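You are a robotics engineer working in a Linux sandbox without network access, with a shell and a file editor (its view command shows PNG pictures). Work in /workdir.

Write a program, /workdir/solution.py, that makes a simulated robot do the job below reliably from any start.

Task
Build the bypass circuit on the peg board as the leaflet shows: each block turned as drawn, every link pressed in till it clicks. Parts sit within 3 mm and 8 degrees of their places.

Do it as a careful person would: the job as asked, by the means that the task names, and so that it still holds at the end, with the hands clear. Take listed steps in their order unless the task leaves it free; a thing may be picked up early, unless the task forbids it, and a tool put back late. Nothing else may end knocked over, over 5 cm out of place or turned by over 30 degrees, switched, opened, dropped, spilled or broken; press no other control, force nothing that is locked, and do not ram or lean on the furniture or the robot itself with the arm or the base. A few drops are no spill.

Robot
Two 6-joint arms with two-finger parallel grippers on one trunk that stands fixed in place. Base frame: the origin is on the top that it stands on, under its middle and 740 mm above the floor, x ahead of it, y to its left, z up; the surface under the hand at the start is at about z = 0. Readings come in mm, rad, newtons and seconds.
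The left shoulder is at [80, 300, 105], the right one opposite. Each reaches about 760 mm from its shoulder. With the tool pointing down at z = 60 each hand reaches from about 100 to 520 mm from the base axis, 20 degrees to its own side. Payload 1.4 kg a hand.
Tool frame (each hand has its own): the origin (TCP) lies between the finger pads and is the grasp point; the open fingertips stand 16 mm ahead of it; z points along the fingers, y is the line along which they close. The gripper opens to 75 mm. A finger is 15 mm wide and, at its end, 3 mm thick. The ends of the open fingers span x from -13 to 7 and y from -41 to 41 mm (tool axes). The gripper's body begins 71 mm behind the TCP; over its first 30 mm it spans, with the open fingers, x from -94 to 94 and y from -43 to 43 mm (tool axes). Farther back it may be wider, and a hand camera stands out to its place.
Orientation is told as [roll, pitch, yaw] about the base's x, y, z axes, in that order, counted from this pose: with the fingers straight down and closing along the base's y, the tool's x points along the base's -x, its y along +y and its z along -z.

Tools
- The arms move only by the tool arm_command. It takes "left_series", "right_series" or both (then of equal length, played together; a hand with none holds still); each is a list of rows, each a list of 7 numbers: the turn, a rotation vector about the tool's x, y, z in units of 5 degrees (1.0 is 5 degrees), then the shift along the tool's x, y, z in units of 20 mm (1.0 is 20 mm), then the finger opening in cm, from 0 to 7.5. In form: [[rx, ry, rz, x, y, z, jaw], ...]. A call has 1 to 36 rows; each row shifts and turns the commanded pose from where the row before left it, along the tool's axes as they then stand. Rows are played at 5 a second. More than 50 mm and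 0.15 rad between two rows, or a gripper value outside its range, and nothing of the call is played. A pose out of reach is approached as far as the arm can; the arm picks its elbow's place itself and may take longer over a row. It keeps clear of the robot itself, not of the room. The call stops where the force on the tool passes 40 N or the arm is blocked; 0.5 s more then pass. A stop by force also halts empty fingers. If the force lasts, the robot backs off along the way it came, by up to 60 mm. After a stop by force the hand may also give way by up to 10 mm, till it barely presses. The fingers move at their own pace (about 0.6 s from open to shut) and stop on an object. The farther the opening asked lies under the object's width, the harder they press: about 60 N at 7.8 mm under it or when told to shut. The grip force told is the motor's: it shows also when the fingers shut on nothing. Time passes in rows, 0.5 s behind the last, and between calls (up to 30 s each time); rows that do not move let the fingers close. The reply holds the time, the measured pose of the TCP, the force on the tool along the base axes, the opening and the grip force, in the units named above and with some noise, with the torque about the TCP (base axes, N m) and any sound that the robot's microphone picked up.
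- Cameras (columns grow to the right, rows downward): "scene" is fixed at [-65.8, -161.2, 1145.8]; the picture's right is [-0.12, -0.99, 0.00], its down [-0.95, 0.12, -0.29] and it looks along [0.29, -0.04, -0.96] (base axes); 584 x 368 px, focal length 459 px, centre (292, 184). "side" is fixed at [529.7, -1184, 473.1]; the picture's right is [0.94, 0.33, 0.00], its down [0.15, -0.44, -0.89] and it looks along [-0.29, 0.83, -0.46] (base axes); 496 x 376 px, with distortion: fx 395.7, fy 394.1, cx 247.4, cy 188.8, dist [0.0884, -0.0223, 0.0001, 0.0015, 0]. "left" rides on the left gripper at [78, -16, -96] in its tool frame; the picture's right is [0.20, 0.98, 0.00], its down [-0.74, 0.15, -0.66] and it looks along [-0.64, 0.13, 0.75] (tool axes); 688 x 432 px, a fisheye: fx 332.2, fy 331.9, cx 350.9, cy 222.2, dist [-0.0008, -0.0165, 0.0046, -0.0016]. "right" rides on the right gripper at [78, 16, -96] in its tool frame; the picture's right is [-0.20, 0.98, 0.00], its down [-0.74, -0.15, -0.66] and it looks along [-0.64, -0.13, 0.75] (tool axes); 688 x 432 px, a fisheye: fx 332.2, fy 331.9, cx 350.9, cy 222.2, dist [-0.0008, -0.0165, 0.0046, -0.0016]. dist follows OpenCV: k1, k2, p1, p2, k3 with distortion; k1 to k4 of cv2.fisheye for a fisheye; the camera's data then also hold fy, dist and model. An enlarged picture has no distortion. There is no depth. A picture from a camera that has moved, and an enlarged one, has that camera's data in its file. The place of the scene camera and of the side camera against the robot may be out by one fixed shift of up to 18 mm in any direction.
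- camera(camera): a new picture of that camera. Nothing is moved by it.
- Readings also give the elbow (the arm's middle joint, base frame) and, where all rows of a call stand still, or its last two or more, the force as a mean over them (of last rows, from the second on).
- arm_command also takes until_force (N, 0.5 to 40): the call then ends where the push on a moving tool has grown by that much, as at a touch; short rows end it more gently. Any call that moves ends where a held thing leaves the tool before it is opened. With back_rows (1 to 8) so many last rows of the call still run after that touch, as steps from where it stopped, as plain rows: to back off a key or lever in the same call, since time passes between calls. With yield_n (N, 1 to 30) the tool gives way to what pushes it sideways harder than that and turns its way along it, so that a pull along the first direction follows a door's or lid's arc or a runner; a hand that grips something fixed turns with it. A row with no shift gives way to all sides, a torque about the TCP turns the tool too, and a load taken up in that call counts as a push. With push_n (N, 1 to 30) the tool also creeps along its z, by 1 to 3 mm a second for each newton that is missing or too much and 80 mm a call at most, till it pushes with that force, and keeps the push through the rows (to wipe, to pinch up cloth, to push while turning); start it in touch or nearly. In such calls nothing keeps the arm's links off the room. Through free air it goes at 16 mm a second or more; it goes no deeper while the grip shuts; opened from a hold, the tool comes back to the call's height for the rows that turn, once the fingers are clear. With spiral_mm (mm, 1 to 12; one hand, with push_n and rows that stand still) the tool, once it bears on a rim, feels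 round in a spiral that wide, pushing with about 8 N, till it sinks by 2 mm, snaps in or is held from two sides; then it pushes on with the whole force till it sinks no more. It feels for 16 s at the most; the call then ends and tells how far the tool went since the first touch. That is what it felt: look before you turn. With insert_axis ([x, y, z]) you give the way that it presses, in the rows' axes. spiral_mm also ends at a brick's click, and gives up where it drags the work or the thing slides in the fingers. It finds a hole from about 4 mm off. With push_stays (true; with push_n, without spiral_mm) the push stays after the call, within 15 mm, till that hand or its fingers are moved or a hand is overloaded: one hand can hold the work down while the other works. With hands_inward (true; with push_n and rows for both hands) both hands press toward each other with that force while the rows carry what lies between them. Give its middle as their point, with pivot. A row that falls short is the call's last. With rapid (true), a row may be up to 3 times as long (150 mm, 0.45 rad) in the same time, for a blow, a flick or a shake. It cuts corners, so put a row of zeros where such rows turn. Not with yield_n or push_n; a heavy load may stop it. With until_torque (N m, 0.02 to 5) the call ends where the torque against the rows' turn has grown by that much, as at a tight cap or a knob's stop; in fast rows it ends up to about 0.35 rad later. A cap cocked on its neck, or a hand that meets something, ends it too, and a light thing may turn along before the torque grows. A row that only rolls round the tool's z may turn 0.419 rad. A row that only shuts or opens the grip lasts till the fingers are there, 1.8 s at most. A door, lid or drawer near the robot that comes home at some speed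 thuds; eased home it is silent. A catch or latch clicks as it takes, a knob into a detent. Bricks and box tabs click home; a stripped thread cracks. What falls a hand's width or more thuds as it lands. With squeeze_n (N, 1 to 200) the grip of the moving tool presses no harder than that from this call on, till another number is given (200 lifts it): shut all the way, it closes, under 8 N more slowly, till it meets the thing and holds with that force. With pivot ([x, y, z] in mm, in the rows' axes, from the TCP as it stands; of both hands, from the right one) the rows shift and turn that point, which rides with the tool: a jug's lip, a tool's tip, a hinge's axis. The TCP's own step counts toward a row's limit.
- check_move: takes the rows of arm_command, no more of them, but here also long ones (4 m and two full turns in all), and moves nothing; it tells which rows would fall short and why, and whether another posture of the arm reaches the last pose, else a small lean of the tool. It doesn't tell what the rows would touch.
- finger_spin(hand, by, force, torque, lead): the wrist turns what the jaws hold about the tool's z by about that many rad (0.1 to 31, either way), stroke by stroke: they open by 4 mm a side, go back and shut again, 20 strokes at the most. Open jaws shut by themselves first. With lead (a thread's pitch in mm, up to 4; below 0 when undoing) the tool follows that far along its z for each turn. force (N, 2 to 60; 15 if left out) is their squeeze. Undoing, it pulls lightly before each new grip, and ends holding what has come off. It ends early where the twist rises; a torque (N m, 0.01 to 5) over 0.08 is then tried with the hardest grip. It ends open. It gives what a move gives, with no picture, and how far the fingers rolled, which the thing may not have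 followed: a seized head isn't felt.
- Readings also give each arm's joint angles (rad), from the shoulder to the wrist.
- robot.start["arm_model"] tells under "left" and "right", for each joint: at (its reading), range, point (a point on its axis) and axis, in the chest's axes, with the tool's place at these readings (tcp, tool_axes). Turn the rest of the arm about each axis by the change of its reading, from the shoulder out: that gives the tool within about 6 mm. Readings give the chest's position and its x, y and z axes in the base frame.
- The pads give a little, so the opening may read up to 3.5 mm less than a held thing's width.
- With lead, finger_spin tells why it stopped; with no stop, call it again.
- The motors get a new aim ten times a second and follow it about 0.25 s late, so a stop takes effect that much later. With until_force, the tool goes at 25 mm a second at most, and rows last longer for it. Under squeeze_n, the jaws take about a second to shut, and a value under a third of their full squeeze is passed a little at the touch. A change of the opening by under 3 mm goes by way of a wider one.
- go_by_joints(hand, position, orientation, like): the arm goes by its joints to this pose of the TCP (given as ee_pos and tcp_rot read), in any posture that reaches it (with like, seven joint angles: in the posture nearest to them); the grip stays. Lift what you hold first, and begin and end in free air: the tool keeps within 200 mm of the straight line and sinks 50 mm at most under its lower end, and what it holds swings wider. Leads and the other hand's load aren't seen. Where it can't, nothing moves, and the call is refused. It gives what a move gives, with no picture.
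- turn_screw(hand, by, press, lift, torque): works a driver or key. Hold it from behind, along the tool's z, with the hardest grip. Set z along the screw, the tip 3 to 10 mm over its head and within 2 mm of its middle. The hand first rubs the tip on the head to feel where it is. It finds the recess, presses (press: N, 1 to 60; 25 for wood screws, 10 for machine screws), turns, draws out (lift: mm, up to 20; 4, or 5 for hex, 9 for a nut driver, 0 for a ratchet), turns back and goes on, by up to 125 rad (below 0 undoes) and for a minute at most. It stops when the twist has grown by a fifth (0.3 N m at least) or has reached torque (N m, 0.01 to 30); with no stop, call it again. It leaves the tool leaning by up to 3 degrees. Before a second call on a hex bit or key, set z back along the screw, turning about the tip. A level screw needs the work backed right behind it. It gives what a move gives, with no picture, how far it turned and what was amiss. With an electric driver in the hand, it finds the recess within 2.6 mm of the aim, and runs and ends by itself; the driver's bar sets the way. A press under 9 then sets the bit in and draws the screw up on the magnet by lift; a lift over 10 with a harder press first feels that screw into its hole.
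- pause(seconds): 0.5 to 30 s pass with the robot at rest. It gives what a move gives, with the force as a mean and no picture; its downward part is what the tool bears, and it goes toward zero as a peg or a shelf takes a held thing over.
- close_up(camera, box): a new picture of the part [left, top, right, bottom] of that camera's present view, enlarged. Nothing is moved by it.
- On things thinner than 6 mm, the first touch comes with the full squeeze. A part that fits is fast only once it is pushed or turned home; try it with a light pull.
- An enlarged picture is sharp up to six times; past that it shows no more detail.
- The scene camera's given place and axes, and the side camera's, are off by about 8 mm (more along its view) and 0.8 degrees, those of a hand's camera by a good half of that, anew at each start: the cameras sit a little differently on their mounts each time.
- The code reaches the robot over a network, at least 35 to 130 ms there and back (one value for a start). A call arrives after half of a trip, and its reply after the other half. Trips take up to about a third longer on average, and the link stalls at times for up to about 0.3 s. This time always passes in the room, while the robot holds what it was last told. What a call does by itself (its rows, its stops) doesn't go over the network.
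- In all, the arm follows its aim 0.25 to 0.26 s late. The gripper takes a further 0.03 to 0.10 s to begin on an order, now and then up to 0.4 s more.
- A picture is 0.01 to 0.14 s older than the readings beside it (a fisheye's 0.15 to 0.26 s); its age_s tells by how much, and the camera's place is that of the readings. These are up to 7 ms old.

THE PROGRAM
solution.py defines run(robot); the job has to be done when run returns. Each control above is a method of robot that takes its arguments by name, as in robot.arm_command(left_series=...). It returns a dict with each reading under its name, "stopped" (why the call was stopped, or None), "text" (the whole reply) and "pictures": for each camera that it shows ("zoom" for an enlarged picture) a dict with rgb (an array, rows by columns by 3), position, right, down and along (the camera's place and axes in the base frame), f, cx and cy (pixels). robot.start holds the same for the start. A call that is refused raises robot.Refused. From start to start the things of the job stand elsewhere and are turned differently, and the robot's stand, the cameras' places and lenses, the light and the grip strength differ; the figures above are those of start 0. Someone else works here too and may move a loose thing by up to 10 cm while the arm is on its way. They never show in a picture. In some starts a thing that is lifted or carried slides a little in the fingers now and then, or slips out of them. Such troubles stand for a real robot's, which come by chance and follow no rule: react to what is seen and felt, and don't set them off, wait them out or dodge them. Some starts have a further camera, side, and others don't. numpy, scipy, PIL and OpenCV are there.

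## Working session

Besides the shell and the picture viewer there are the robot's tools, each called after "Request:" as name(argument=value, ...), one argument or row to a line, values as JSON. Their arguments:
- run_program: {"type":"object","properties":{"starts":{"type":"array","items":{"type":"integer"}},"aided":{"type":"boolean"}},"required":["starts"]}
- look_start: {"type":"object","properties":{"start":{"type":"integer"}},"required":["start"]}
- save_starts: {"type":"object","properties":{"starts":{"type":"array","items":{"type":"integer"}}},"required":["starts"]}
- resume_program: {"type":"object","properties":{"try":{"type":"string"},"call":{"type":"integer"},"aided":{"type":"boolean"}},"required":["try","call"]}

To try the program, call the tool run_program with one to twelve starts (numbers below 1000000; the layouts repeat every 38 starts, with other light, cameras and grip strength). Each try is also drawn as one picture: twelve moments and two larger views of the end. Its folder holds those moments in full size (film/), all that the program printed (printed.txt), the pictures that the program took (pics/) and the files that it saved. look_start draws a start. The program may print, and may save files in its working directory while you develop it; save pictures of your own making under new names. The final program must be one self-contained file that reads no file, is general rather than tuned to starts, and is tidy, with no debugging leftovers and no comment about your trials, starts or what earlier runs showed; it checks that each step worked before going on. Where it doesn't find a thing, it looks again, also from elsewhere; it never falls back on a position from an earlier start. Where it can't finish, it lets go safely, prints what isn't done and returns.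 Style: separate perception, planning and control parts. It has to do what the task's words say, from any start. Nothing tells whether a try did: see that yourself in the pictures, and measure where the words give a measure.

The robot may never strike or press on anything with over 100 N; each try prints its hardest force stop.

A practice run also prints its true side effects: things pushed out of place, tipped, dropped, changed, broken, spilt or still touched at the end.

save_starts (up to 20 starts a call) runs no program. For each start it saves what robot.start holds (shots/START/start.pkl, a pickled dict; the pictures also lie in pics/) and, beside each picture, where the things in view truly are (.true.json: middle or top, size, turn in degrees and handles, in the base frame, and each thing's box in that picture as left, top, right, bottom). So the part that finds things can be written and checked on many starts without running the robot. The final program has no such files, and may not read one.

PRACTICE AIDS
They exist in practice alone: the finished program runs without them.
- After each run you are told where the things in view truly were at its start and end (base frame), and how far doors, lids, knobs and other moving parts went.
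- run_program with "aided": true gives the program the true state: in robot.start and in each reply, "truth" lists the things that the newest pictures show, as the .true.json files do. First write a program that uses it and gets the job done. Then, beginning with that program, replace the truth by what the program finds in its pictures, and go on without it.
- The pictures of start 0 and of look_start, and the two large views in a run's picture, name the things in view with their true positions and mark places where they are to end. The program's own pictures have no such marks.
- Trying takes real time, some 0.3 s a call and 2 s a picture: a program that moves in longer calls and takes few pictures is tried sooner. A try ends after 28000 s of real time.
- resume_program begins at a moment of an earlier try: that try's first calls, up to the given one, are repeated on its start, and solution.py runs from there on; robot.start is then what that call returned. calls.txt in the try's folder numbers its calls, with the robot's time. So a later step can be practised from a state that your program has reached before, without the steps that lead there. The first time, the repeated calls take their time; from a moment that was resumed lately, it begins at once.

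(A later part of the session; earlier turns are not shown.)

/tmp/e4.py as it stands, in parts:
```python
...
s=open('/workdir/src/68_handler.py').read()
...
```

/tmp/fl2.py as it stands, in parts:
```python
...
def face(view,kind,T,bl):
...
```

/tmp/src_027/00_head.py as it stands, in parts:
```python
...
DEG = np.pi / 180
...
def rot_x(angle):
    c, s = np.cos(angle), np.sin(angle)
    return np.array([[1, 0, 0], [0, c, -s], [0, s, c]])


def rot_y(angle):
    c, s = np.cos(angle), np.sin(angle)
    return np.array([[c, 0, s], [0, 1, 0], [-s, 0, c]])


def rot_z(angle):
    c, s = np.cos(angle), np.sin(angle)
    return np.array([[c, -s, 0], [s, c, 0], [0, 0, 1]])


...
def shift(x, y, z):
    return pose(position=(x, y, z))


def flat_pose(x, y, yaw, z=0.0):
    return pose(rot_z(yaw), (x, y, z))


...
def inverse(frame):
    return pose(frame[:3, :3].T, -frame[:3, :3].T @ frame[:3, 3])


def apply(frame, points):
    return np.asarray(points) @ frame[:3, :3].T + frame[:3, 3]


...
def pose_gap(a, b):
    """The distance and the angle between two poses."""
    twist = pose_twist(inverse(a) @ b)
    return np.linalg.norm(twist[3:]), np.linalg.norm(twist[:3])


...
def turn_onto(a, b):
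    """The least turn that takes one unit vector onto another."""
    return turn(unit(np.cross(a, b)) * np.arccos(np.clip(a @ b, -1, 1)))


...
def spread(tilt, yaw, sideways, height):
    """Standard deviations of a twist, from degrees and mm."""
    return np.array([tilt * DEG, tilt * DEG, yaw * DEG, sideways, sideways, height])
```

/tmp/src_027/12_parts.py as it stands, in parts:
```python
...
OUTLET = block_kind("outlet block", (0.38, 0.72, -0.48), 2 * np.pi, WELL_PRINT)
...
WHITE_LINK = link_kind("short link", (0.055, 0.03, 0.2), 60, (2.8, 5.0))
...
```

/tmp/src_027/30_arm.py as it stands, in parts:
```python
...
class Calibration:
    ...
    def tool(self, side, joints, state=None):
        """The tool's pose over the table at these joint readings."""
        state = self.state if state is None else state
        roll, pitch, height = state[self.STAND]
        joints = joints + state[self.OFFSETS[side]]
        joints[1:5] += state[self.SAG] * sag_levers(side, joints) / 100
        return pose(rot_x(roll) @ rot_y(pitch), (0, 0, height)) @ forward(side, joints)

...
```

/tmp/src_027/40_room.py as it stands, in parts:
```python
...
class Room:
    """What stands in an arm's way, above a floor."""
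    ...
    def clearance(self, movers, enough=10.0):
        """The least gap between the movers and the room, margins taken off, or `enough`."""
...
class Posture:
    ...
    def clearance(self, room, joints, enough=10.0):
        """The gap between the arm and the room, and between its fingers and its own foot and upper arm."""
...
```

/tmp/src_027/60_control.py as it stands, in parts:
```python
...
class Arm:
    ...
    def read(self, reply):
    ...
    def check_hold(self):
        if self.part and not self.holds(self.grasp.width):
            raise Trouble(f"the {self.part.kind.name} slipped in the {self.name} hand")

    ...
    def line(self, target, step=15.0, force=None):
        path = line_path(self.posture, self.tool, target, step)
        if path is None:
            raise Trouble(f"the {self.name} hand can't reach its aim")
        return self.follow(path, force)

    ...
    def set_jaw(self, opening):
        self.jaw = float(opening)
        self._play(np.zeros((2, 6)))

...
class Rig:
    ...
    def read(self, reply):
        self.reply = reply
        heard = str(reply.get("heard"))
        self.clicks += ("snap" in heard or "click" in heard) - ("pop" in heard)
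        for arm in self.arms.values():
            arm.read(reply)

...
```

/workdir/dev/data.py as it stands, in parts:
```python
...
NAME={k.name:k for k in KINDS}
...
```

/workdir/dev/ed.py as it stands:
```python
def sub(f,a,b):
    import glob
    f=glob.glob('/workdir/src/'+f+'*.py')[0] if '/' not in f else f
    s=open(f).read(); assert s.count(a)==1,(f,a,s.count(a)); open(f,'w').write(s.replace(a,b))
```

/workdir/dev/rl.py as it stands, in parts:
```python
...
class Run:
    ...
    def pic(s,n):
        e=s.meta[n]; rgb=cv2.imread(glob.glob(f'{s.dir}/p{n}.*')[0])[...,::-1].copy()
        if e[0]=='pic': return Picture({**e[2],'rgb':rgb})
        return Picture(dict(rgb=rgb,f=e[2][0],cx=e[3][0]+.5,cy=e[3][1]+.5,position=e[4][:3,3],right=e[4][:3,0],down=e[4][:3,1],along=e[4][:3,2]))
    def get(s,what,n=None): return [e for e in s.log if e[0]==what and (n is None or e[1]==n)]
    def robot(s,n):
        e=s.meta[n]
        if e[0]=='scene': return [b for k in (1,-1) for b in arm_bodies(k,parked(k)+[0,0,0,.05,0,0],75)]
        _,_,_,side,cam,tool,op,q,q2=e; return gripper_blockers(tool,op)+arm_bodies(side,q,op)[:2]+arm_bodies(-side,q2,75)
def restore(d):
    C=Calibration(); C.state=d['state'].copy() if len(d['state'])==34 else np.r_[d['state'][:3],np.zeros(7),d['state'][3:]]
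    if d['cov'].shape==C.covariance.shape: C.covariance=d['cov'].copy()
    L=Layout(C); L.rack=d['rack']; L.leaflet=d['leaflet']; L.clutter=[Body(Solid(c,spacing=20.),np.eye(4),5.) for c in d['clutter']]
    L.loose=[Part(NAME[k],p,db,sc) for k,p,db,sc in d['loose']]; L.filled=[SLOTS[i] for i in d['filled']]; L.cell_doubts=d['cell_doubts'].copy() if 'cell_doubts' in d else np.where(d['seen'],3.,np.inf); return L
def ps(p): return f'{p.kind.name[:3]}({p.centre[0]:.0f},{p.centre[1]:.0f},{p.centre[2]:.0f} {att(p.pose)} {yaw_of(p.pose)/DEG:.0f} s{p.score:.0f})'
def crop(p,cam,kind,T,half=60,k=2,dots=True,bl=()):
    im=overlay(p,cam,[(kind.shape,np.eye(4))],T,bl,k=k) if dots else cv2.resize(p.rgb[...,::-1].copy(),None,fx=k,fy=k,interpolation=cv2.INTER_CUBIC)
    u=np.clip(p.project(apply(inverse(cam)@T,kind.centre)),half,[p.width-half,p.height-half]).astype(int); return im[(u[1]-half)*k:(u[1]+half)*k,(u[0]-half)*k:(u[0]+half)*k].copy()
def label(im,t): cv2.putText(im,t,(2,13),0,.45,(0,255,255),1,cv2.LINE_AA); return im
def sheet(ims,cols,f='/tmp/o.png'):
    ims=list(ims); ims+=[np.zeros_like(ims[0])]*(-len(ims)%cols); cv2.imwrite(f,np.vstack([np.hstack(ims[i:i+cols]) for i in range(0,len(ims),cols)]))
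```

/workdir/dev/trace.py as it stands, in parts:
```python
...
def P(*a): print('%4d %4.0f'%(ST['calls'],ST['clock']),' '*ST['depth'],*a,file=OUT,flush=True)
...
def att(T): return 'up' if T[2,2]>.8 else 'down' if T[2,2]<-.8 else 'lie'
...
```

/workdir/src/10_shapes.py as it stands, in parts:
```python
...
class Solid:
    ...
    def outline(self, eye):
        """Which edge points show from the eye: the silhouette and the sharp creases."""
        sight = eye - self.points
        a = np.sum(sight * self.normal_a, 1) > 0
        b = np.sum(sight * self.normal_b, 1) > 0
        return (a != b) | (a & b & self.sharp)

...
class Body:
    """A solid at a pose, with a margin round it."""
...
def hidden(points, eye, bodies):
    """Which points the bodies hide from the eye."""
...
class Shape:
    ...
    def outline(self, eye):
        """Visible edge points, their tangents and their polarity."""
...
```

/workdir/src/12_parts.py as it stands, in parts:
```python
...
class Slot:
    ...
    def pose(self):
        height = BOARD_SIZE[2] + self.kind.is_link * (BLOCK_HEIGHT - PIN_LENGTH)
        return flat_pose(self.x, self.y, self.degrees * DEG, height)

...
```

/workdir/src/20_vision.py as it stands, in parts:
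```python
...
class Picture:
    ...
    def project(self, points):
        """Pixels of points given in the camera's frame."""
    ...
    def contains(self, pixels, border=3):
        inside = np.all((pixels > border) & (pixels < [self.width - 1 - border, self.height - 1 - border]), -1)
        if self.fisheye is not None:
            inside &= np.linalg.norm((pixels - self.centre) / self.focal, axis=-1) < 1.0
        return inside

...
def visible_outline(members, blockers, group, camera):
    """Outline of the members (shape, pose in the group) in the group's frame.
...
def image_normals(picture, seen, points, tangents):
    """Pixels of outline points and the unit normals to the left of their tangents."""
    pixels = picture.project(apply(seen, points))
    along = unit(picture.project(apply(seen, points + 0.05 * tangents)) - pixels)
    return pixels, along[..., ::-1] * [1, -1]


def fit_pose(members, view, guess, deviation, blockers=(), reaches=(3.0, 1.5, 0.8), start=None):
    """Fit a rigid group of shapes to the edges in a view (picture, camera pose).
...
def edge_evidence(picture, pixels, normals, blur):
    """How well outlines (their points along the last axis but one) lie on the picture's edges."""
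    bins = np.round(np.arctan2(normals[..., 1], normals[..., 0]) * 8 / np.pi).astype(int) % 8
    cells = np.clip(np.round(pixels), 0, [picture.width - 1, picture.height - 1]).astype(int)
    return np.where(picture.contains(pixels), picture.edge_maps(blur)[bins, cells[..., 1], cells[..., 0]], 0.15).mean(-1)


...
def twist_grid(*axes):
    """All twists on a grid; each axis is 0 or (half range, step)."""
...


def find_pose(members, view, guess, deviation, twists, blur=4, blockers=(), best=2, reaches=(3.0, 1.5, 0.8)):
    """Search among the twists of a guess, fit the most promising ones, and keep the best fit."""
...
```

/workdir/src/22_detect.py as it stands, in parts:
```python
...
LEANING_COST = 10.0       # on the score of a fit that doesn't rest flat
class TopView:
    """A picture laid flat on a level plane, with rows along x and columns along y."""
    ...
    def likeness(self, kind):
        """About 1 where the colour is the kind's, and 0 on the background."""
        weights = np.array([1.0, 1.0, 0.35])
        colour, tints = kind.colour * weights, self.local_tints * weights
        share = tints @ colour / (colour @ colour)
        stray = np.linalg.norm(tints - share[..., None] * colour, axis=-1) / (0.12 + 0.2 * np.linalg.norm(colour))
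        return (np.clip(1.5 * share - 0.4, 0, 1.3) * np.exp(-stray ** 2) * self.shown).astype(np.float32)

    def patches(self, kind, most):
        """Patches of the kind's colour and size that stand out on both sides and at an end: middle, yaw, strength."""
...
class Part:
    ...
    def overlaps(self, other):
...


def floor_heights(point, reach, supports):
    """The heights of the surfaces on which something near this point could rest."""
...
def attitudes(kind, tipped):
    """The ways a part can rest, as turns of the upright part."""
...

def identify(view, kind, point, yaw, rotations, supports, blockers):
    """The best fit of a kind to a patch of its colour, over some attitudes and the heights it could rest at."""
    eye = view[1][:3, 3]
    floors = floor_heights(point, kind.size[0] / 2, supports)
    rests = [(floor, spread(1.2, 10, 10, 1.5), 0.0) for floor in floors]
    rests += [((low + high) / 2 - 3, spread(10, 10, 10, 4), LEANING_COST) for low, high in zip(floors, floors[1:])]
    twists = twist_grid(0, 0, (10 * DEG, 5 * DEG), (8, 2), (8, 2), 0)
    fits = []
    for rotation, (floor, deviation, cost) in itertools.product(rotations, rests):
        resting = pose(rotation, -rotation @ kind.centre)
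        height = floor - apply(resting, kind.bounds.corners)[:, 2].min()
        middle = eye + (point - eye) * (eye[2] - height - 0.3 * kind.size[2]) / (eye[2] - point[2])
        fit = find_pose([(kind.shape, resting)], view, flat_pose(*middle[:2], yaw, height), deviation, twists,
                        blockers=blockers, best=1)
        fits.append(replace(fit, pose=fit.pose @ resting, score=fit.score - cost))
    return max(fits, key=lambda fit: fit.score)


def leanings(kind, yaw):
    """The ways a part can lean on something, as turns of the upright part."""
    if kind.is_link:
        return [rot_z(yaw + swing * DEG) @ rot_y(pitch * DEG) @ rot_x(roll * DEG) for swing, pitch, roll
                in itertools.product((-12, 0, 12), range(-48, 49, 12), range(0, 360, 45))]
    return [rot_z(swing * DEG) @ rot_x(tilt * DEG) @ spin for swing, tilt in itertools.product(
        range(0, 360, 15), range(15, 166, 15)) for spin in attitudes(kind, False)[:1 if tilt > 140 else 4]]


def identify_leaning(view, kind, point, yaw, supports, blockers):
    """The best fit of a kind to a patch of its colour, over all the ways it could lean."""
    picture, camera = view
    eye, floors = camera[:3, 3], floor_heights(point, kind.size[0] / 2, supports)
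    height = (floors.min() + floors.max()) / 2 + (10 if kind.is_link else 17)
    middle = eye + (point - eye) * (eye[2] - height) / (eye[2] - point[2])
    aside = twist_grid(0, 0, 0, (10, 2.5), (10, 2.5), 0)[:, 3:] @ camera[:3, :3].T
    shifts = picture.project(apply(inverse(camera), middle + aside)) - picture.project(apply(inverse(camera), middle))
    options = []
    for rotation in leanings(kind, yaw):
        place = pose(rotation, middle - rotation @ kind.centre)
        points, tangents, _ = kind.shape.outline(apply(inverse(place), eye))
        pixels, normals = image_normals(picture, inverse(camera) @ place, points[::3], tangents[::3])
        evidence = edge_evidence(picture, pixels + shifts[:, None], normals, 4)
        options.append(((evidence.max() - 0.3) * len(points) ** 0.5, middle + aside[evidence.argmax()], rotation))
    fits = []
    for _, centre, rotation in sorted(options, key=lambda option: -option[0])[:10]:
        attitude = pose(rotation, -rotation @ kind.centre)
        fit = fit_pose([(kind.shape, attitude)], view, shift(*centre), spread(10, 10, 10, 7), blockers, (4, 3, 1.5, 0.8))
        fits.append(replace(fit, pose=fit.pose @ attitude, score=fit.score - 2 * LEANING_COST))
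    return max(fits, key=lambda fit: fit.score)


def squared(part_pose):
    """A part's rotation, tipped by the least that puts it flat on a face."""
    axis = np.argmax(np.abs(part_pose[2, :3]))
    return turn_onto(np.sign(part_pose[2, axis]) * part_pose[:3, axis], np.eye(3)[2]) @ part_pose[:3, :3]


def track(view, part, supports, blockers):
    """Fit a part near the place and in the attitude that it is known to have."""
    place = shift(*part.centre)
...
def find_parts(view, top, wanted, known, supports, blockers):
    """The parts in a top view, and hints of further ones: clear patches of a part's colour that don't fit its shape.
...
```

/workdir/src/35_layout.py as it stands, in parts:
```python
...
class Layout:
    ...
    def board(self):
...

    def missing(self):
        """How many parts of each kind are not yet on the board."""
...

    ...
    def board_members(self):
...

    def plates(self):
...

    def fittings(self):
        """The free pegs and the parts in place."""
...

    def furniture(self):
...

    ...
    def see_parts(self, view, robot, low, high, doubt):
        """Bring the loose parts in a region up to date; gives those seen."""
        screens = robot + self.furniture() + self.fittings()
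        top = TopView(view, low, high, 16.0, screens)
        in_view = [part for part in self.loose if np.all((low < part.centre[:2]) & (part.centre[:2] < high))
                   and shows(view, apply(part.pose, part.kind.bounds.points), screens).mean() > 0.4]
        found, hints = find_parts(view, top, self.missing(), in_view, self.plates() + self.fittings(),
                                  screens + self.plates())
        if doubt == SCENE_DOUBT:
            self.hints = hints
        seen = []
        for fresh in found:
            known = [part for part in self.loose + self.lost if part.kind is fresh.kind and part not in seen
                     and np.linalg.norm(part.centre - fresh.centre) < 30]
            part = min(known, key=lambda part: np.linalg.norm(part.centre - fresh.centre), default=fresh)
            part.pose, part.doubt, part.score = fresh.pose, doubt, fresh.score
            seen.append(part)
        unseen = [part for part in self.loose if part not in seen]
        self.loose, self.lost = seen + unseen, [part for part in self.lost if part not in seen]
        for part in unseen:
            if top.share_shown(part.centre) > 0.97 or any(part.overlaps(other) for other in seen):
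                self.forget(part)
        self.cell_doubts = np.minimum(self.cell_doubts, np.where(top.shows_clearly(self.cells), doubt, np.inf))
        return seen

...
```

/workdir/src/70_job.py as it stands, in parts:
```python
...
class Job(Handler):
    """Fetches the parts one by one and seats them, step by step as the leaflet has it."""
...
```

View /tmp/o.png

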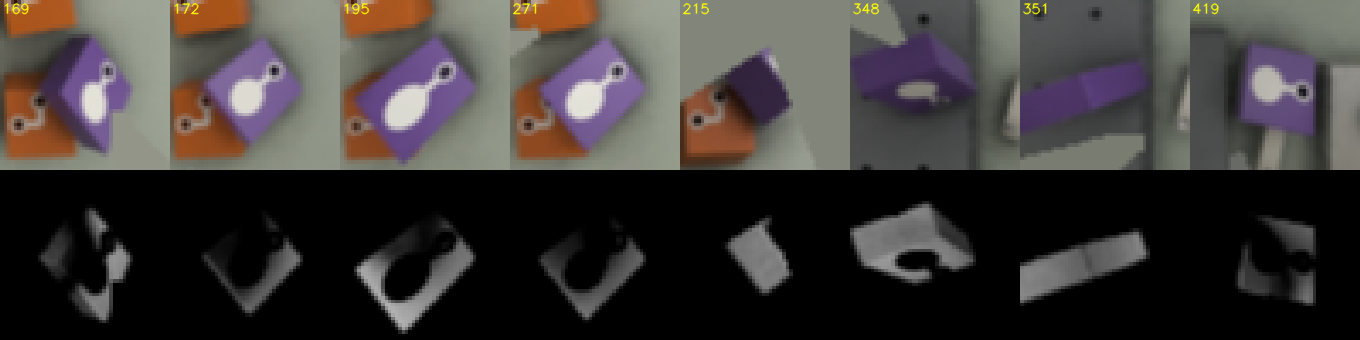

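```bash
cd /workdir/dev; export OMP_NUM_THREADS=1; cat > t4.py <<'EOF'
from rl import *
def mk(wb,lo,sl,s0):
    def likeness(self, kind):
        weights = np.array([1.0, 1.0, 0.35 if np.abs(kind.colour[:2]).max()<.3 else wb])
        colour, tints = kind.colour * weights, self.local_tints * weights
        share = tints @ colour / (colour @ colour)
        stray = np.linalg.norm(tints - share[..., None] * colour, axis=-1) / (0.12 + s0 * np.linalg.norm(colour))
        return (np.clip(sl * share - lo, 0, 1.3) * np.exp(-stray ** 2) * self.shown).astype(np.float32)
    return likeness
V={'old':mk(.35,.4,1.5,.2),'b.12':mk(.12,.4,1.5,.2),'b.12 s.27':mk(.12,.4,1.5,.27),'b.12 s.27 sl2':mk(.12,.45,2.,.27)}
true={v:[] for v in V}; false={v:[] for v in V}; lean={v:[] for v in V}
for d in sorted(glob.glob('/workdir/runs/027*')):
    r=Run(d[14:]); PA={e[1]:e[3] for e in r.get('parts')}
    for i,(_,n,cam,low,high,snap,doubt) in enumerate(r.get('before')):
        is41=d.endswith('41') and n in(169,172,191,195,203,271,215,267,348,351,419,422,425)
        if doubt==3 or n not in PA or (i%4 and not is41): continue
        L=restore(snap); p=r.pic(n); screens=r.robot(n)+L.furniture()+L.fittings(); top=TopView((p,cam),low,high,16.,screens)
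        for k in L.missing():
            if np.abs(k.colour[:2]).max()<.3: continue
            C=[apply(T,k.centre) for kn,T in PA[n] if kn==k.name]
            for v,f in V.items():
                TopView.likeness=f; P=top.patches(k,8)
                if is41 and k is OUTLET: lean[v].append(max([s for _,_,s in P],default=0)); continue
                for c in C: true[v].append(max([s for q,_,s in P if np.linalg.norm(q[:2]-c[:2])<22],default=0))
                false[v]+=[s for q,_,s in P if all(np.linalg.norm(q[:2]-c[:2])>22 for c in C)]
for v in V: print(v,'true',len(true[v]),np.percentile(true[v],[0,2,10,50]),'false',[(np.array(false[v])>t).sum() for t in(.2,.3,.4,.6)],'lean',np.array(lean[v]))
EOF
time python3 t4.py
```

```text
old true 67 [0.   0.   0.13 0.56] false [np.int64(54), np.int64(29), np.int64(9), np.int64(0)] lean [0.21 0.   0.26 0.27 0.39 0.   0.47 0.36 0.   0.48 0.34]
b.12 true 67 [0.   0.   0.14 0.57] false [np.int64(59), np.int64(32), np.int64(11), np.int64(1)] lean [0.23 0.   0.27 0.29 0.52 0.   0.5  0.42 0.   0.53 0.37]
b.12 s.27 true 67 [0.   0.   0.23 0.63] false [np.int64(60), np.int64(34), np.int64(12), np.int64(1)] lean [0.23 0.   0.27 0.29 0.53 0.   0.51 0.43 0.   0.53 0.37]
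b.12 s.27 sl2 true 67 [0.   0.   0.42 0.8 ] false [np.int64(71), np.int64(57), np.int64(38), np.int64(4)] lean [0.34 0.27 0.37 0.42 0.75 0.27 0.74 0.62 0.28 0.75 0.53]
real	0m57.384s
user	0m57.105s
sys	0m0.144s
```

```bash
cd /workdir/dev; export OMP_NUM_THREADS=1; python3 - <<'EOF'
from ed import sub
sub('22','''        weights = np.array([1.0, 1.0, 0.35])
        colour, tints = kind.colour * weights, self.local_tints * weights
        share = tints @ colour / (colour @ colour)
        stray = np.linalg.norm(tints - share[..., None] * colour, axis=-1) / (0.12 + 0.2 * np.linalg.norm(colour))
        return (np.clip(1.5 * share - 0.4, 0, 1.3) * np.exp(-stray ** 2) * self.shown).astype(np.float32)
''','''        brightness, gain, tolerance = (0.35, 1.5, 0.2) if np.abs(kind.colour[:2]).max() < 0.3 else (0.12, 1.9, 0.27)
        colour, tints = np.multiply(kind.colour, (1, 1, brightness)), self.local_tints * (1, 1, brightness)
        share = tints @ colour / (colour @ colour)
        stray = np.linalg.norm(tints - share[..., None] * colour, axis=-1) / (0.12 + tolerance * np.linalg.norm(colour))
        return (np.clip(gain * share - 0.4, 0, 1.3) * np.exp(-stray ** 2) * self.shown).astype(np.float32)
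''')
EOF
cat > t4.py <<'EOF'
from rl import *
ims=[]
for d in sorted(glob.glob('/workdir/runs/02[1-7]*')):
    if not os.path.exists(d+'/log.pkl'): continue
    r=Run(d[14:]); TR={e[1]:e[2] for e in r.get('truth')}; seen=[]
    for _,n,cam,low,high,snap,doubt in r.get('before'):
        tn=[k for k in TR if k<=n]
        if not tn: continue
        T=TR[tn[-1]]; L=restore(snap)
        for t in T:
            if t['name']!='short link': continue
            c=np.array(t['centre']); b=apply(inverse(L.board),c)
            if abs(b[0])<102 and abs(b[1])<122 and 15<c[2]<55 and not(abs(c[2]-32)<1.5 and t['tilt']<3) and np.all(low<c[:2]) and np.all(c[:2]<high):
                print(d[14:],n,c,round(t['tilt']),doubt)
EOF
sed -i '1a import os' t4.py; python3 t4.py
```

```text
(no output)
```

```bash
cd /workdir/dev; export OMP_NUM_THREADS=1; for r in 023_start19 025_start12 025_start5; do echo $r; grep -n -A14 "RECOVER.*slipped" ../runs/$r/out.txt | grep -E "RECOVER|parts|LOSE" | cut -c1-200 | head -8; done; python3 - <<'EOF'
from rl import *
r=Run('027_start49'); print(len(r.get('truth')),[e[1] for e in r.get('truth')][:30]); print(r.get('truth')[-1][2][-1])
EOF
```

```text
023_start19
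194: 567  892  RECOVER the short link slipped in the right hand [(55.5, array([-109. ,  488.7,  157.8])), (0.0, array([ 479. , -248.1,   76.8]))]
195- 570  895  LOSE sho(479,-251,62 up 93 s167)
198- 573  898   parts p573 2s sho(519,-280,6 lie 97 s201) sho(478,-222,12 up 142 s143)
200- 576  904   parts p576 1s sho(164,-325,13 up -2 s164) sho(223,-391,23 up 31 s137)
205: 587  919  RECOVER the short link slipped in the right hand [(55.5, array([-109.1,  488.7,  157.9])), (0.0, array([ 298.4, -289.5,   79.6]))]
206- 590  922  LOSE sho(299,-288,61 up 57 s137)
209- 593  925   parts p593 2s lon(148,-188,11 up 63 s201)
210- 596  931   parts p596 1s sho(226,-358,18 lie 132 s168) sho(165,-326,12 up -2 s165)
025_start12
190: 548  952  RECOVER the long link slipped in the right hand [(55.2, array([-108.9,  488.2,  155. ])), (0.0, array([ 387.2, -271.8,   77.8]))]
191- 551  956  LOSE lon(388,-272,66 up 160 s209)
194- 554  958   parts p554 3s lon(372,-324,19 lie 151 s187) sho(289,-264,13 up 164 s76) sho(499,-427,12 up 96 s62)
196- 557  966   parts p557 2s lon(210,-150,10 up -0 s208) sho(204,-203,16 up 167 s152) sho(121,-219,14 up 117 s148) sho(289,-265,13 up 163 s85)
025_start5
194: 572  953  RECOVER the short link slipped in the right hand [(74.9, array([-109.4,  486.4,  155.9])), (0.0, array([ 335.5, -219.1,   76.3]))]
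195- 575  956  LOSE sho(336,-217,64 up -123 s133)
198- 578  959   parts p578 6s lon(256,-202,5 lie 20 s238) sho(331,-267,18 lie 38 s183) sho(192,-113,14 up 120 s164)
200- 581  972   parts p581 1s sho(97,-477,7 lie 163 s173)
201- 581  972  LOSE sho(145,-440,12 up 144 s178)
203- 581  972  RECOVER the short link isn't where it was [(74.9, array([-109.4,  486.4,  155.9])), (56.0, array([ 153.4, -442.2,   56.3]))]
205- 586  978   parts p586 1s sho(97,-478,6 lie 163 s157)
206- 589  984   parts p589 1s sho(98,-476,7 lie 163 s126)
182 [2, 6, 9, 23, 26, 29, 32, 40, 44, 48, 52, 56, 65, 71, 83, 86, 95, 102, 116, 119, 128, 135, 147, 151, 160, 165, 175, 184, 191, 202]
{'name': 'short link', 'centre': [360.0, -310.0, 32.0], 'size': [46.0, 12.0, 18.0], 'yaw': -90.0, 'tilt': 0, 'foot_top_z': [23.0, 41.0]}
```

```bash
cd /workdir/dev; export OMP_NUM_THREADS=1; cat > t4.py <<'EOF'
from rl import *
import os
def explained(view, kind, part_pose, known, mm):
    picture, camera = view
    points, tangents, _ = kind.shape.outline(apply(inverse(part_pose), camera[:3, 3]))
    pixels, normals = image_normals(picture, inverse(camera) @ part_pose, points, tangents)
    reach = mm * picture.focal[0] / pose_gap(camera, part_pose)[0] + 0.5
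    near = np.linalg.norm(pixels[:, None] - known[0], axis=-1) < reach
    return np.mean(np.any(near & (np.abs(normals @ known[1].T) > np.cos(20*DEG)), 1))
for d in sorted(glob.glob('/workdir/runs/02[3-7]*')):
    if not os.path.exists(d+'/log.pkl'): continue
    r=Run(d[14:]); PA={e[1]:e[3] for e in r.get('parts')}
    for _,n,cam,low,high,snap,doubt in r.get('before'):
        L=restore(snap)
        for kn,T in PA.get(n,()):
            k=NAME[kn]; b=apply(inverse(L.board)@T,k.centre)
            if abs(b[0])<115 and abs(b[1])<135:
                p=r.pic(n); pts,tan,_=visible_outline(L.board_members(),r.robot(n),L.board,cam); known=image_normals(p,inverse(cam)@L.board,pts,tan)
                print(d[14:],n,kn[:5],b.round(),att(T),doubt,len(L.filled),np.array([explained((p,cam),k,T,known,mm) for mm in(1,1.5,2)]))
EOF
python3 t4.py | awk '{k=$1" "$3" "$4$5$6; print}' | cut -c1-120 | tail -70
```

```text
023_start12 745 short [ -98. -101.   25.] up 0.5 17 [0.41 0.51 0.66]
025_start1 731 short [-102.  -78.   45.] up 0.5 16 [0.44 0.47 0.47]
025_start1 762 short [-100.  -92.   21.] up 0.5 17 [0.75 0.79 0.79]
026_start16 370 elbow [-72.  30.  20.] up 0.5 8 [0.04 0.06 0.06]
026_start16 373 elbow [-72.  31.  20.] up 0.5 8 [0.06 0.06 0.08]
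027_start40 785 short [-100.  -93.   19.] down 0.5 18 [0.62 0.67 0.68]
027_start43 719 short [-91.  74.  23.] up 0.5 17 [0.46 0.48 0.48]
027_start47 859 short [-87. 102.  21.] up 0.5 19 [0.41 0.49 0.5 ]
027_start47 973 short [-87. 103.  22.] up 0.5 19 [0.44 0.49 0.5 ]
027_start49 518 short [-41. -91.  37.] lie 0.5 14 [0.77 0.77 0.77]
027_start49 524 short [-32. -92.  37.] lie 0.5 14 [0.68 0.69 0.73]
027_start49 575 short [-42. -90.  48.] lie 0.5 14 [0.79 0.84 0.87]
027_start49 575 short [-98. -95.  26.] lie 0.5 14 [0.22 0.26 0.26]
027_start49 588 short [-47. -89.  51.] lie 0.5 14 [0.85 0.89 0.91]
027_start49 593 short [-50. -89.  52.] lie 0.5 14 [0.85 0.88 0.9 ]
027_start49 596 short [-36. -83.  48.] lie 0.5 14 [0.66 0.67 0.69]
027_start49 599 short [-44. -86.  48.] lie 0.5 14 [0.77 0.81 0.83]
027_start49 612 short [-50. -87.  46.] lie 0.5 14 [0.84 0.86 0.87]
027_start49 625 short [-42. -96.  45.] lie 0.5 14 [0.73 0.74 0.77]
027_start49 638 short [-38. -91.  37.] lie 0.5 14 [0.67 0.67 0.68]
027_start49 1029 short [-100.  -96.   32.] up 0.5 17 [0.24 0.29 0.29]
027_start49 1196 short [-102.  -95.   15.] up 0.5 19 [0.21 0.33 0.54]
027_start49 1202 short [ -99. -102.   31.] up 0.5 19 [0.44 0.52 0.8 ]
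027_start49 1217 short [-87. -69.  54.] up 0.5 19 [0.5  0.62 0.65]
027_start49 1222 short [-72. -57.  41.] up 0.5 19 [0.94 0.97 1.  ]
027_start49 1225 short [-73. -60.  38.] up 0.5 19 [0.74 0.74 0.78]
027_start49 1228 short [-73. -64.  48.] up 0.5 19 [0.93 0.94 0.99]
027_start49 1241 short [-73. -62.  40.] up 0.5 19 [1. 1. 1.]
027_start49 1244 short [-74. -70.  46.] up 0.5 19 [0.91 0.93 0.96]
027_start49 1257 short [-73. -62.  40.] up 0.5 19 [1. 1. 1.]
027_start49 1261 short [-72. -57.  42.] up 0.5 19 [0.91 0.95 1.  ]
027_start55 18 long  [ -97. -107.   26.] up 3.0 0 [0. 0. 0.]
027_start55 222 long  [ -95. -110.   15.] up 0.5 4 [0.   0.01 0.02]
027_start55 225 long  [ -95. -111.   18.] up 0.5 4 [0.01 0.01 0.02]
027_start55 228 long  [ -95. -109.   19.] up 0.5 4 [0. 0. 0.]
```

```bash
cd /workdir/dev; export OMP_NUM_THREADS=1; python3 - <<'EOF'
f='/workdir/src/22_detect.py'; s=open(f).read()
i=s.index('def identify(view'); 
new='''def leanings(kind, yaw):
    """The ways a part can lean on something, as turns of the upright part."""
    if kind.is_link:
        return [rot_z(yaw + swing * DEG) @ rot_y(pitch * DEG) @ rot_x(roll * DEG) for swing, pitch, roll
                in itertools.product((-12, 0, 12), range(-48, 49, 12), range(0, 360, 45))]
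    return [rot_z(swing * DEG) @ rot_x(tilt * DEG) @ spin
            for swing, tilt in itertools.product(range(0, 360, 15), range(15, 166, 15))
            for spin in attitudes(kind, False)[:1 if tilt > 140 else 4]]


def squared(part_pose):
    """A part's rotation, tipped by the least that puts it flat on a face."""
    axis = np.argmax(np.abs(part_pose[2, :3]))
    return turn_onto(np.sign(part_pose[2, axis]) * part_pose[:3, axis], np.eye(3)[2]) @ part_pose[:3, :3]


def shows(view, points, blockers):
    """Which points are in a view, unhidden, and near enough for a pixel to the millimetre."""
    picture, camera = view
    seen = apply(inverse(camera), points)
    return (picture.contains(picture.project(seen)) & (np.linalg.norm(seen, axis=1) < 1.3 * picture.focal[0])
            & ~hidden(points, camera[:3, 3], blockers))


def share_in_view(kind, fit, view):
    """How much of a fitted part's outline is neither hidden nor outside the picture."""
    return fit.count / len(kind.shape.outline(apply(inverse(fit.pose), view[1][:3, 3]))[0])


class Finder:
    """Finds loose parts in a view, given what they can rest on, what can hide them, and the board's own outline."""

    def __init__(self, view, supports, blockers, familiar):
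        self.view, self.supports, self.blockers = view, supports, blockers
        self.picture, self.camera = view
        self.eye = self.camera[:3, 3]
        self.familiar = image_normals(self.picture, inverse(self.camera), *familiar)

    def on_sight(self, point, height):
        """The point at this height that shows where the given one does."""
        return self.eye + (point - self.eye) * (self.eye[2] - height) / (self.eye[2] - point[2])

    def outline(self, kind, place):
        """The pixels and normals of a part's outline."""
        points, tangents, _ = kind.shape.outline(apply(inverse(place), self.eye))
        return image_normals(self.picture, inverse(self.camera) @ place, points, tangents)

    def fit_resting(self, kind, point, yaw, rotations):
        """The best fit of a kind to a patch of its colour, over some attitudes and the heights it could rest at."""
        floors = floor_heights(point, kind.size[0] / 2, self.supports)
        rests = [(floor, spread(1.2, 10, 10, 1.5), 0.0) for floor in floors]
        rests += [((low + high) / 2 - 3, spread(10, 10, 10, 4), LEANING_COST) for low, high in zip(floors, floors[1:])]
        twists = twist_grid(0, 0, (10 * DEG, 5 * DEG), (8, 2), (8, 2), 0)
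        fits = []
        for rotation, (floor, deviation, cost) in itertools.product(rotations, rests):
            attitude = pose(rotation, -rotation @ kind.centre)
            height = floor - apply(attitude, kind.bounds.corners)[:, 2].min()
            guess = flat_pose(*self.on_sight(point, height + 0.3 * kind.size[2])[:2], yaw, height)
            fit = find_pose([(kind.shape, attitude)], self.view, guess, deviation, twists, 4, self.blockers, 1)
            fits.append(replace(fit, pose=fit.pose @ attitude, score=fit.score - cost))
        return max(fits, key=lambda fit: fit.score)

    def fit_leaning(self, kind, point, yaw):
        """The best fit of a kind to a patch of its colour, over all the ways it could lean."""
        floors = floor_heights(point, kind.size[0] / 2, self.supports)
        middle = self.on_sight(point, (floors[0] + floors[-1]) / 2 + (10 if kind.is_link else 17))
        centres = middle + twist_grid(0, 0, 0, (10, 2.5), (10, 2.5), 0)[:, 3:] @ self.camera[:3, :3].T
        places = self.picture.project(apply(inverse(self.camera), np.vstack([middle, centres])))
        options = []
        for rotation in leanings(kind, yaw):
            attitude = pose(rotation, -rotation @ kind.centre)
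            pixels, normals = self.outline(kind, shift(*middle) @ attitude)
            evidence = edge_evidence(self.picture, pixels[::3] + places[1:, None] - places[0], normals[::3], 4)
            options.append(((evidence.max() - 0.3) * len(pixels) ** 0.5, centres[evidence.argmax()], attitude))
        fits = []
        for _, centre, attitude in sorted(options, key=lambda option: -option[0])[:10]:
            fit = fit_pose([(kind.shape, attitude)], self.view, shift(*centre), spread(10, 10, 10, 7), self.blockers,
                           (4, 3, 1.5, 0.8))
            fits.append(replace(fit, pose=fit.pose @ attitude, score=fit.score - 2 * LEANING_COST))
        return max(fits, key=lambda fit: fit.score)

    def track(self, part):
        """Fit a part near the place and in the attitude that it is known to have."""
        place = shift(*part.centre)
        attitude = inverse(place) @ part.pose
        twists = twist_grid(0, 0, (10 * DEG, 5 * DEG), (14, 2), (14, 2), (3, 3))
        fit = find_pose([(part.kind.shape, attitude)], self.view, place, spread(3, 10, 10, 3), twists, 4, self.blockers)
        top = fit.pose[:3, 3] + (0, 0, 0.3 * part.kind.size[2])
        fit = replace(fit, pose=fit.pose @ attitude, score=fit.score - LEANING_COST)
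        return max(fit, self.fit_resting(part.kind, top, 0.0, [squared(fit.pose)]), key=lambda fit: fit.score)

    def recognise(self, kind, point, yaw, strength):
        """Fit a kind to a patch of its colour: upright or, where that is in doubt, tipped over or leaning."""
        fit = self.fit_resting(kind, point, yaw, attitudes(kind, False))
        if fit.firmness > 0.3 if kind.is_link else fit.support < 0.7:
            tipped = self.fit_resting(kind, point, yaw, attitudes(kind, True))
            if tipped.score > fit.score and (kind.is_link or tipped.support > 0.8):
                fit = tipped
        is_plain = kind.is_link or fit.pose[2, 2] > 0.5
        if (fit.support < 0.8 or not is_plain) and strength > (0.4 if kind.is_link else 0.25):
            leaning = self.fit_leaning(kind, point, yaw)
            if leaning.score > fit.score and leaning.support > 0.8:
                fit = leaning
        return fit

    def discounted(self, kind, fit):
        """A fit without the credit for those of its edges that the board and the parts on it account for."""
        pixels, normals = self.outline(kind, fit.pose)
        reach = 0.5 + 2 * self.picture.focal[0] / pose_gap(self.camera, fit.pose)[0]
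        around = np.all((pixels.min(0) - reach < self.familiar[0]) & (self.familiar[0] < pixels.max(0) + reach), 1)
        near = np.linalg.norm(pixels[:, None] - self.familiar[0][around], axis=-1) < reach
        alike = np.abs(normals @ self.familiar[1][around].T) > np.cos(20 * DEG)
        return replace(fit, score=fit.score - fit.count * np.any(near & alike, 1).mean())

    def find(self, tops, wanted, known):
        """The parts in some top views, and hints of more: clear patches of a part's colour that don't fit its shape.

        `wanted` tells how many of each kind there may be, `known` lists likely ones.
        """
        fits, hints = [(part.kind, self.discounted(part.kind, self.track(part))) for part in known], []
        for (top, extra), (kind, count) in itertools.product(zip(tops, (12, 3)), wanted.items()):
            for point, yaw, strength in top.patches(kind, count + extra):
                fit = self.discounted(kind, self.recognise(kind, point, yaw, strength))
                if (fit.score * fit.firmness > (60 if kind is WHITE_LINK else 35)
                        and share_in_view(kind, fit, self.view) > 0.55):
                    fits.append((kind, fit))
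                if strength > 0.4 and fit.support > 0.45 and fit.score > -0.2 * fit.count:
                    hints.append(Part(kind, fit.pose, score=min(strength, 0.7) * fit.support))
        ground = Room(self.supports)
        candidates = [Part(kind, fit.pose, score=fit.score) for kind, fit in fits
                      if fit.support > 0.6 and fit.firmness > 0.38 and fit.score > 55
                      and (not kind.is_link or ground.clearance([Body(kind.shape.covers[0], fit.pose)]) > -4)]
        found = []
        for part in sorted(candidates + hints, key=lambda part: -part.score):
            if not any(part.overlaps(other) or other.overlaps(part) for other in found):
                found.append(part)
        return [part for part in found if part in candidates], [part for part in found if part in hints]
'''
open(f,'w').write(s[:i]+new)
from ed import sub
sub('35','''        top = TopView(view, low, high, 16.0, screens)
''','''        tops = [top := TopView(view, low, high, 16.0, screens)]
        over_board = np.maximum(low, self.board[:2, 3] - 140), np.minimum(high, self.board[:2, 3] + 140)
        if self.filled and np.all(over_board[1] - over_board[0] > 60):
            tops.append(TopView(view, *over_board, 36.0, screens))
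        points, tangents, _ = visible_outline(self.board_members(), robot, self.board, view[1])
        finder = Finder(view, self.plates() + self.fittings(), screens + self.plates(),
                        (apply(self.board, points), tangents @ self.board[:3, :3].T))
''')
sub('35','''        found, hints = find_parts(view, top, self.missing(), in_view, self.plates() + self.fittings(),
                                  screens + self.plates())
''','''        found, hints = finder.find(tops, self.missing(), in_view)
''')
EOF
cat > reparts.py <<'EOF'
"""re-run see_parts on logged views; print differences. usage: reparts.py GLOB [step] [n n ..]"""
from rl import *
import os,time
step=int(sys.argv[2]) if len(sys.argv)>2 else 1; only=[int(a) for a in sys.argv[3:]]; T=[]; ims=[]; N=0
def tilt(T): return np.degrees(np.arccos(np.clip(T[2,2],-1,1)))
for d in sorted(glob.glob('/workdir/runs/'+sys.argv[1])):
    if not os.path.exists(d+'/log.pkl'): continue
    r=Run(d[14:]); PA={e[1]:e[3] for e in r.get('parts')}; TR={e[1]:e[2] for e in r.get('truth')}
    for i,(_,n,cam,low,high,snap,doubt) in enumerate(r.get('before')):
        if n not in PA or (n not in only if only else i%step): continue
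        L=restore(snap); p=r.pic(n); t0=time.time(); new=L.see_parts((p,cam),r.robot(n),low,high,doubt); T.append((doubt,time.time()-t0))
        old=[Part(NAME[k],P) for k,P in PA[n]]; N+=len(old)
        same=lambda a,b:a.kind is b.kind and np.linalg.norm(a.centre-b.centre)<4 and a.pose[:3,2]@b.pose[:3,2]>.96
        tn=[k for k in TR if k<=n]; tr=TR[tn[-1]] if tn else []
        for tag,A,B in(('-',old,new),('+',new,old)):
            for a in A:
                if not any(same(a,b) for b in B):
                    t=min([t for t in tr if t['name']==a.kind.name],key=lambda t:np.linalg.norm(t['centre']-a.centre),default=None)
                    print(d[14:],n,'S' if doubt==3 else ' ',tag,ps(a),'t%.0f'%tilt(a.pose),t and 'true d%.0f z%.0f t%.0f'%(np.linalg.norm((t['centre']-a.centre)[:2]),t['centre'][2],t['tilt']),flush=True)
                    ims.append(label(cv2.resize(crop(p,cam,a.kind,a.pose,50,2),(160,160)),f'{tag}{d[23:]} {n}'))
T=np.array(T); print(N,'parts; time hand %.1f max %.1f'%(T[T[:,0]<3,1].mean(),T[T[:,0]<3,1].max()),'scene',T[T[:,0]==3,1].round())
if ims: sheet(ims[:48],8)
EOF
time python3 reparts.py '027_start4[19]' 1 2>&1 | tail -90
```

```text
Still running in the background as job /tmp/bash_jobs.1000/d3083c099f8a (pid 9788).
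```

```bash
cd /workdir/dev; cat build.py; cat > stress.py <<'EOF'
LIMIT=3600
_rng=np.random.default_rng()
def _drop(job,arm,why):
    P('DROP',why,arm.part.kind.name,arm.tool[:3,3]); ST['drops']=ST.get('drops',0)+1
    arm.set_jaw(arm.opening+14); arm.set_jaw(0); arm.check_hold()
_seat0,_pick0=Job.seat,Job.pick
def _seat(job,arm,slot,in_board):
    if ST.get('drops',0)<9 and _rng.random()<(0.4 if slot.kind.is_link else 0.25):
        with contextlib.suppress(Trouble): arm.line(shift(*_rng.uniform(-45,45,2),_rng.uniform(5,35))@arm.tool@pose(rot_z(_rng.uniform(-.5,.5))),10.)
        _drop(job,arm,'board')
    return _seat0(job,arm,slot,in_board)
def _pick(job,arm,plan):
    _pick0(job,arm,plan)
    if ST.get('drops',0)<9 and _rng.random()<0.1:
        with contextlib.suppress(Trouble): arm.line(shift(*_rng.uniform(-45,45,2),_rng.uniform(0,30))@arm.tool,10.)
        _drop(job,arm,'lift')
Job.seat,Job.pick=_seat,_pick
EOF
```

```text
import glob,sys
def source(): return ''.join(open(f).read() for f in sorted(glob.glob('/workdir/src/*.py')))
def load(g):
    for f in sorted(glob.glob('/workdir/src/*.py')): exec(compile(open(f).read(),f,'exec'),g)
if __name__=='__main__':
    s=source().rstrip()+'\n'
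    for f in sys.argv[1:]: s+='\n\n'+open(f).read()
    open('/workdir/solution.py','w').write(s); print(len(s.splitlines()),'lines')
```

```bash
cat /tmp/bash_jobs.1000/d3083c099f8a/stdout | cut -c5-110; cat /tmp/bash_jobs.1000/d3083c099f8a/stderr
```

```text
start41 18 S - tee(287,342,9 up -155 s0) t2 true d8 z9 t0
start41 18 S + tee(285,341,13 up -154 s191) t14 true d10 z9 t0
start41 169   + out(420,397,19 lie 127 s187) t38 true d7 z19 t38
start41 172   + out(421,396,18 lie 126 s208) t39 true d7 z19 t38
start41 191 S - out(419,399,9 down 38 s0) t180 true d8 z19 t38
start41 191 S + out(419,398,17 lie 128 s174) t38 true d8 z19 t38
start41 195   + out(420,397,19 lie 127 s202) t41 true d7 z19 t38
start41 203   + out(420,397,19 lie 128 s198) t38 true d8 z19 t38
start41 219   - sho(298,-7,4 down 165 s0) t176 true d8 z9 t180
start41 219   + sho(303,-10,4 lie 150 s174) t65 true d7 z9 t180
start41 225   + elb(442,372,8 up -178 s127) t1 true d6 z9 t0
start41 232   + sho(271,220,28 lie 91 s147) t91 true d153 z9 t0
start41 267 S - sho(289,-228,6 lie 137 s0) t90 true d12 z6 t90
start41 267 S - out(419,399,9 down 38 s0) t180 true d8 z19 t38
start41 267 S + out(419,398,16 lie 128 s176) t38 true d8 z19 t38
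start41 267 S + sho(286,-229,5 lie 155 s162) t66 true d15 z6 t90
start41 271   - out(421,396,15 down 38 s0) t178 true d6 z19 t38
start41 271   + out(420,398,19 lie 127 s212) t40 true d7 z19 t38
start41 348   + out(290,-52,32 lie -112 s192) t90 true d7 z32 t90
start41 351   - sho(296,-5,5 down 165 s0) t179 true d9 z9 t180
start41 351   + sho(295,-3,9 up -16 s166) t5 true d9 z9 t180
start41 351   + out(289,-52,31 lie 109 s115) t90 true d8 z32 t90
start41 369   - sho(286,-227,6 lie 139 s0) t102 true d14 z6 t90
start41 369   - out(286,-51,32 lie 126 s0) t90 true d11 z32 t90
start41 369   + sho(298,-236,2 lie 143 s185) t103 true d12 z6 t90
start41 369   + out(289,-49,30 lie 108 s122) t90 true d8 z32 t90
start41 419   + coi(214,189,9 up 178 s250) t2 true d8 z9 t0
start41 419   + out(259,-8,17 up 77 s198) t27 true d8 z18 t29
start41 422   + out(259,-9,17 up 78 s172) t29 true d9 z18 t29
start41 425   + out(261,-7,17 up 78 s202) t27 true d6 z18 t29
start41 436   + lon(349,-286,38 up 63 s128) t25 None
start41 445   + out(261,-11,15 up 77 s134) t28 true d8 z18 t29
start41 486   - lon(513,-200,11 up 45 s0) t1 None
start41 486   + lon(513,-196,4 up 44 s201) t17 None
start41 553   + sho(321,-29,-9 lie 147 s159) t130 true d28 z9 t180
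start41 556   + sen(-123,90,1 up -16 s72) t30 true d379 z9 t0
start41 562   + out(260,-8,17 up 78 s189) t28 true d7 z18 t29
start41 566   + lon(725,549,4 lie 85 s178) t62 None
start41 566   + lon(646,519,41 lie 79 s172) t118 None
start41 602 S + out(257,-7,14 up 78 s188) t29 true d10 z18 t29
start49 18 S - lon(173,-409,12 up 32 s0) t0 None
start49 18 S + sho(316,-393,10 lie 158 s156) t78 true d9 z6 t90
start49 18 S + lon(174,-411,8 up 33 s154) t2 None
start49 56   + elb(248,-54,8 up -67 s208) t1 true d7 z9 t0
start49 265   + coi(466,-68,8 up 164 s276) t1 true d11 z9 t0
start49 450   - lon(170,-413,16 up 33 s0) t4 None
start49 450   + lon(197,-398,9 lie 22 s205) t81 None
start49 518   - sho(330,-336,37 lie 1 s0) t92 true d65 z6 t90
start49 524   - sho(339,-336,37 lie 1 s0) t92 true d68 z6 t90
start49 575   - sho(330,-334,48 lie 1 s0) t88 true d66 z6 t90
start49 588   - sho(324,-333,51 lie -0 s0) t81 true d66 z6 t90
start49 588   - sho(319,-396,5 lie 159 s0) t89 true d11 z6 t90
start49 588   + sho(302,-388,15 lie 152 s128) t99 true d11 z6 t90
start49 593   - sho(322,-334,52 lie 0 s0) t83 true d65 z6 t90
start49 593   - sho(317,-395,7 lie 159 s0) t87 true d10 z6 t90
start49 593   + sho(315,-393,12 lie 159 s185) t84 true d8 z6 t90
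start49 596   - sho(336,-327,48 lie -1 s0) t82 true d75 z6 t90
start49 599   - sho(327,-330,48 lie 1 s0) t84 true d70 z6 t90
start49 612   - sho(321,-331,46 lie 1 s0) t84 true d67 z6 t90
start49 625   - sho(329,-340,45 lie 1 s0) t92 true d61 z6 t90
start49 638   - sho(333,-335,37 lie 1 s0) t92 true d67 z6 t90
start49 646   + sho(499,-399,12 up 63 s156) t1 true d17 z9 t0
start49 652   + sho(320,-396,5 lie -20 s122) t90 true d12 z6 t90
start49 832   - sho(312,-41,6 lie 120 s0) t90 true d6 z6 t90
start49 832   + sho(313,-45,14 lie 119 s185) t92 true d5 z6 t90
start49 888   - sho(345,-21,6 lie 120 s0) t89 true d13 z6 t90
start49 888   + sho(345,-23,10 lie 119 s161) t86 true d12 z6 t90
start49 997   + sho(332,-34,26 up 118 s148) t14 true d7 z9 t0
start49 1029   - sho(271,-342,32 up 90 s0) t7 true d36 z32 t0
start49 1082   - sho(289,-70,13 up -151 s0) t2 true d8 z9 t0
start49 1082   + sho(302,-62,15 lie 23 s156) t96 true d23 z9 t0
start49 1105   - sho(289,-69,12 up 120 s0) t0 true d8 z9 t0
start49 1105   + sho(289,-68,16 up 119 s138) t8 true d9 z9 t0
start49 1196   - sho(269,-341,15 up 93 s0) t8 true d36 z32 t0
start49 1199   - sho(253,-339,28 up 90 s0) t7 true d45 z32 t0
start49 1202   - sho(273,-348,31 up 92 s0) t9 true d41 z32 t0
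start49 1217   - sho(284,-314,54 up 92 s0) t2 true d5 z32 t0
start49 1222   - sho(299,-302,41 up 91 s0) t0 true d14 z32 t0
start49 1225   - sho(298,-305,38 up 91 s0) t2 true d11 z32 t0
start49 1228   - sho(298,-309,48 up 89 s0) t14 true d10 z32 t0
start49 1241   - sho(298,-307,40 up 90 s0) t3 true d11 z32 t0
start49 1244   - sho(297,-315,46 up 89 s0) t11 true d10 z32 t0
start49 1257   - sho(298,-307,40 up 90 s0) t2 true d11 z32 t0
start49 1261   - sho(299,-302,42 up 91 s0) t2 true d14 z32 t0
start49 1329   + sho(556,-422,28 up 105 s159) t34 true d62 z9 t0
parts; time hand 6.6 max 20.3 scene [23. 31. 36. 32. 23.]

real	16m39.708s
user	16m26.164s
sys	0m2.657s
```

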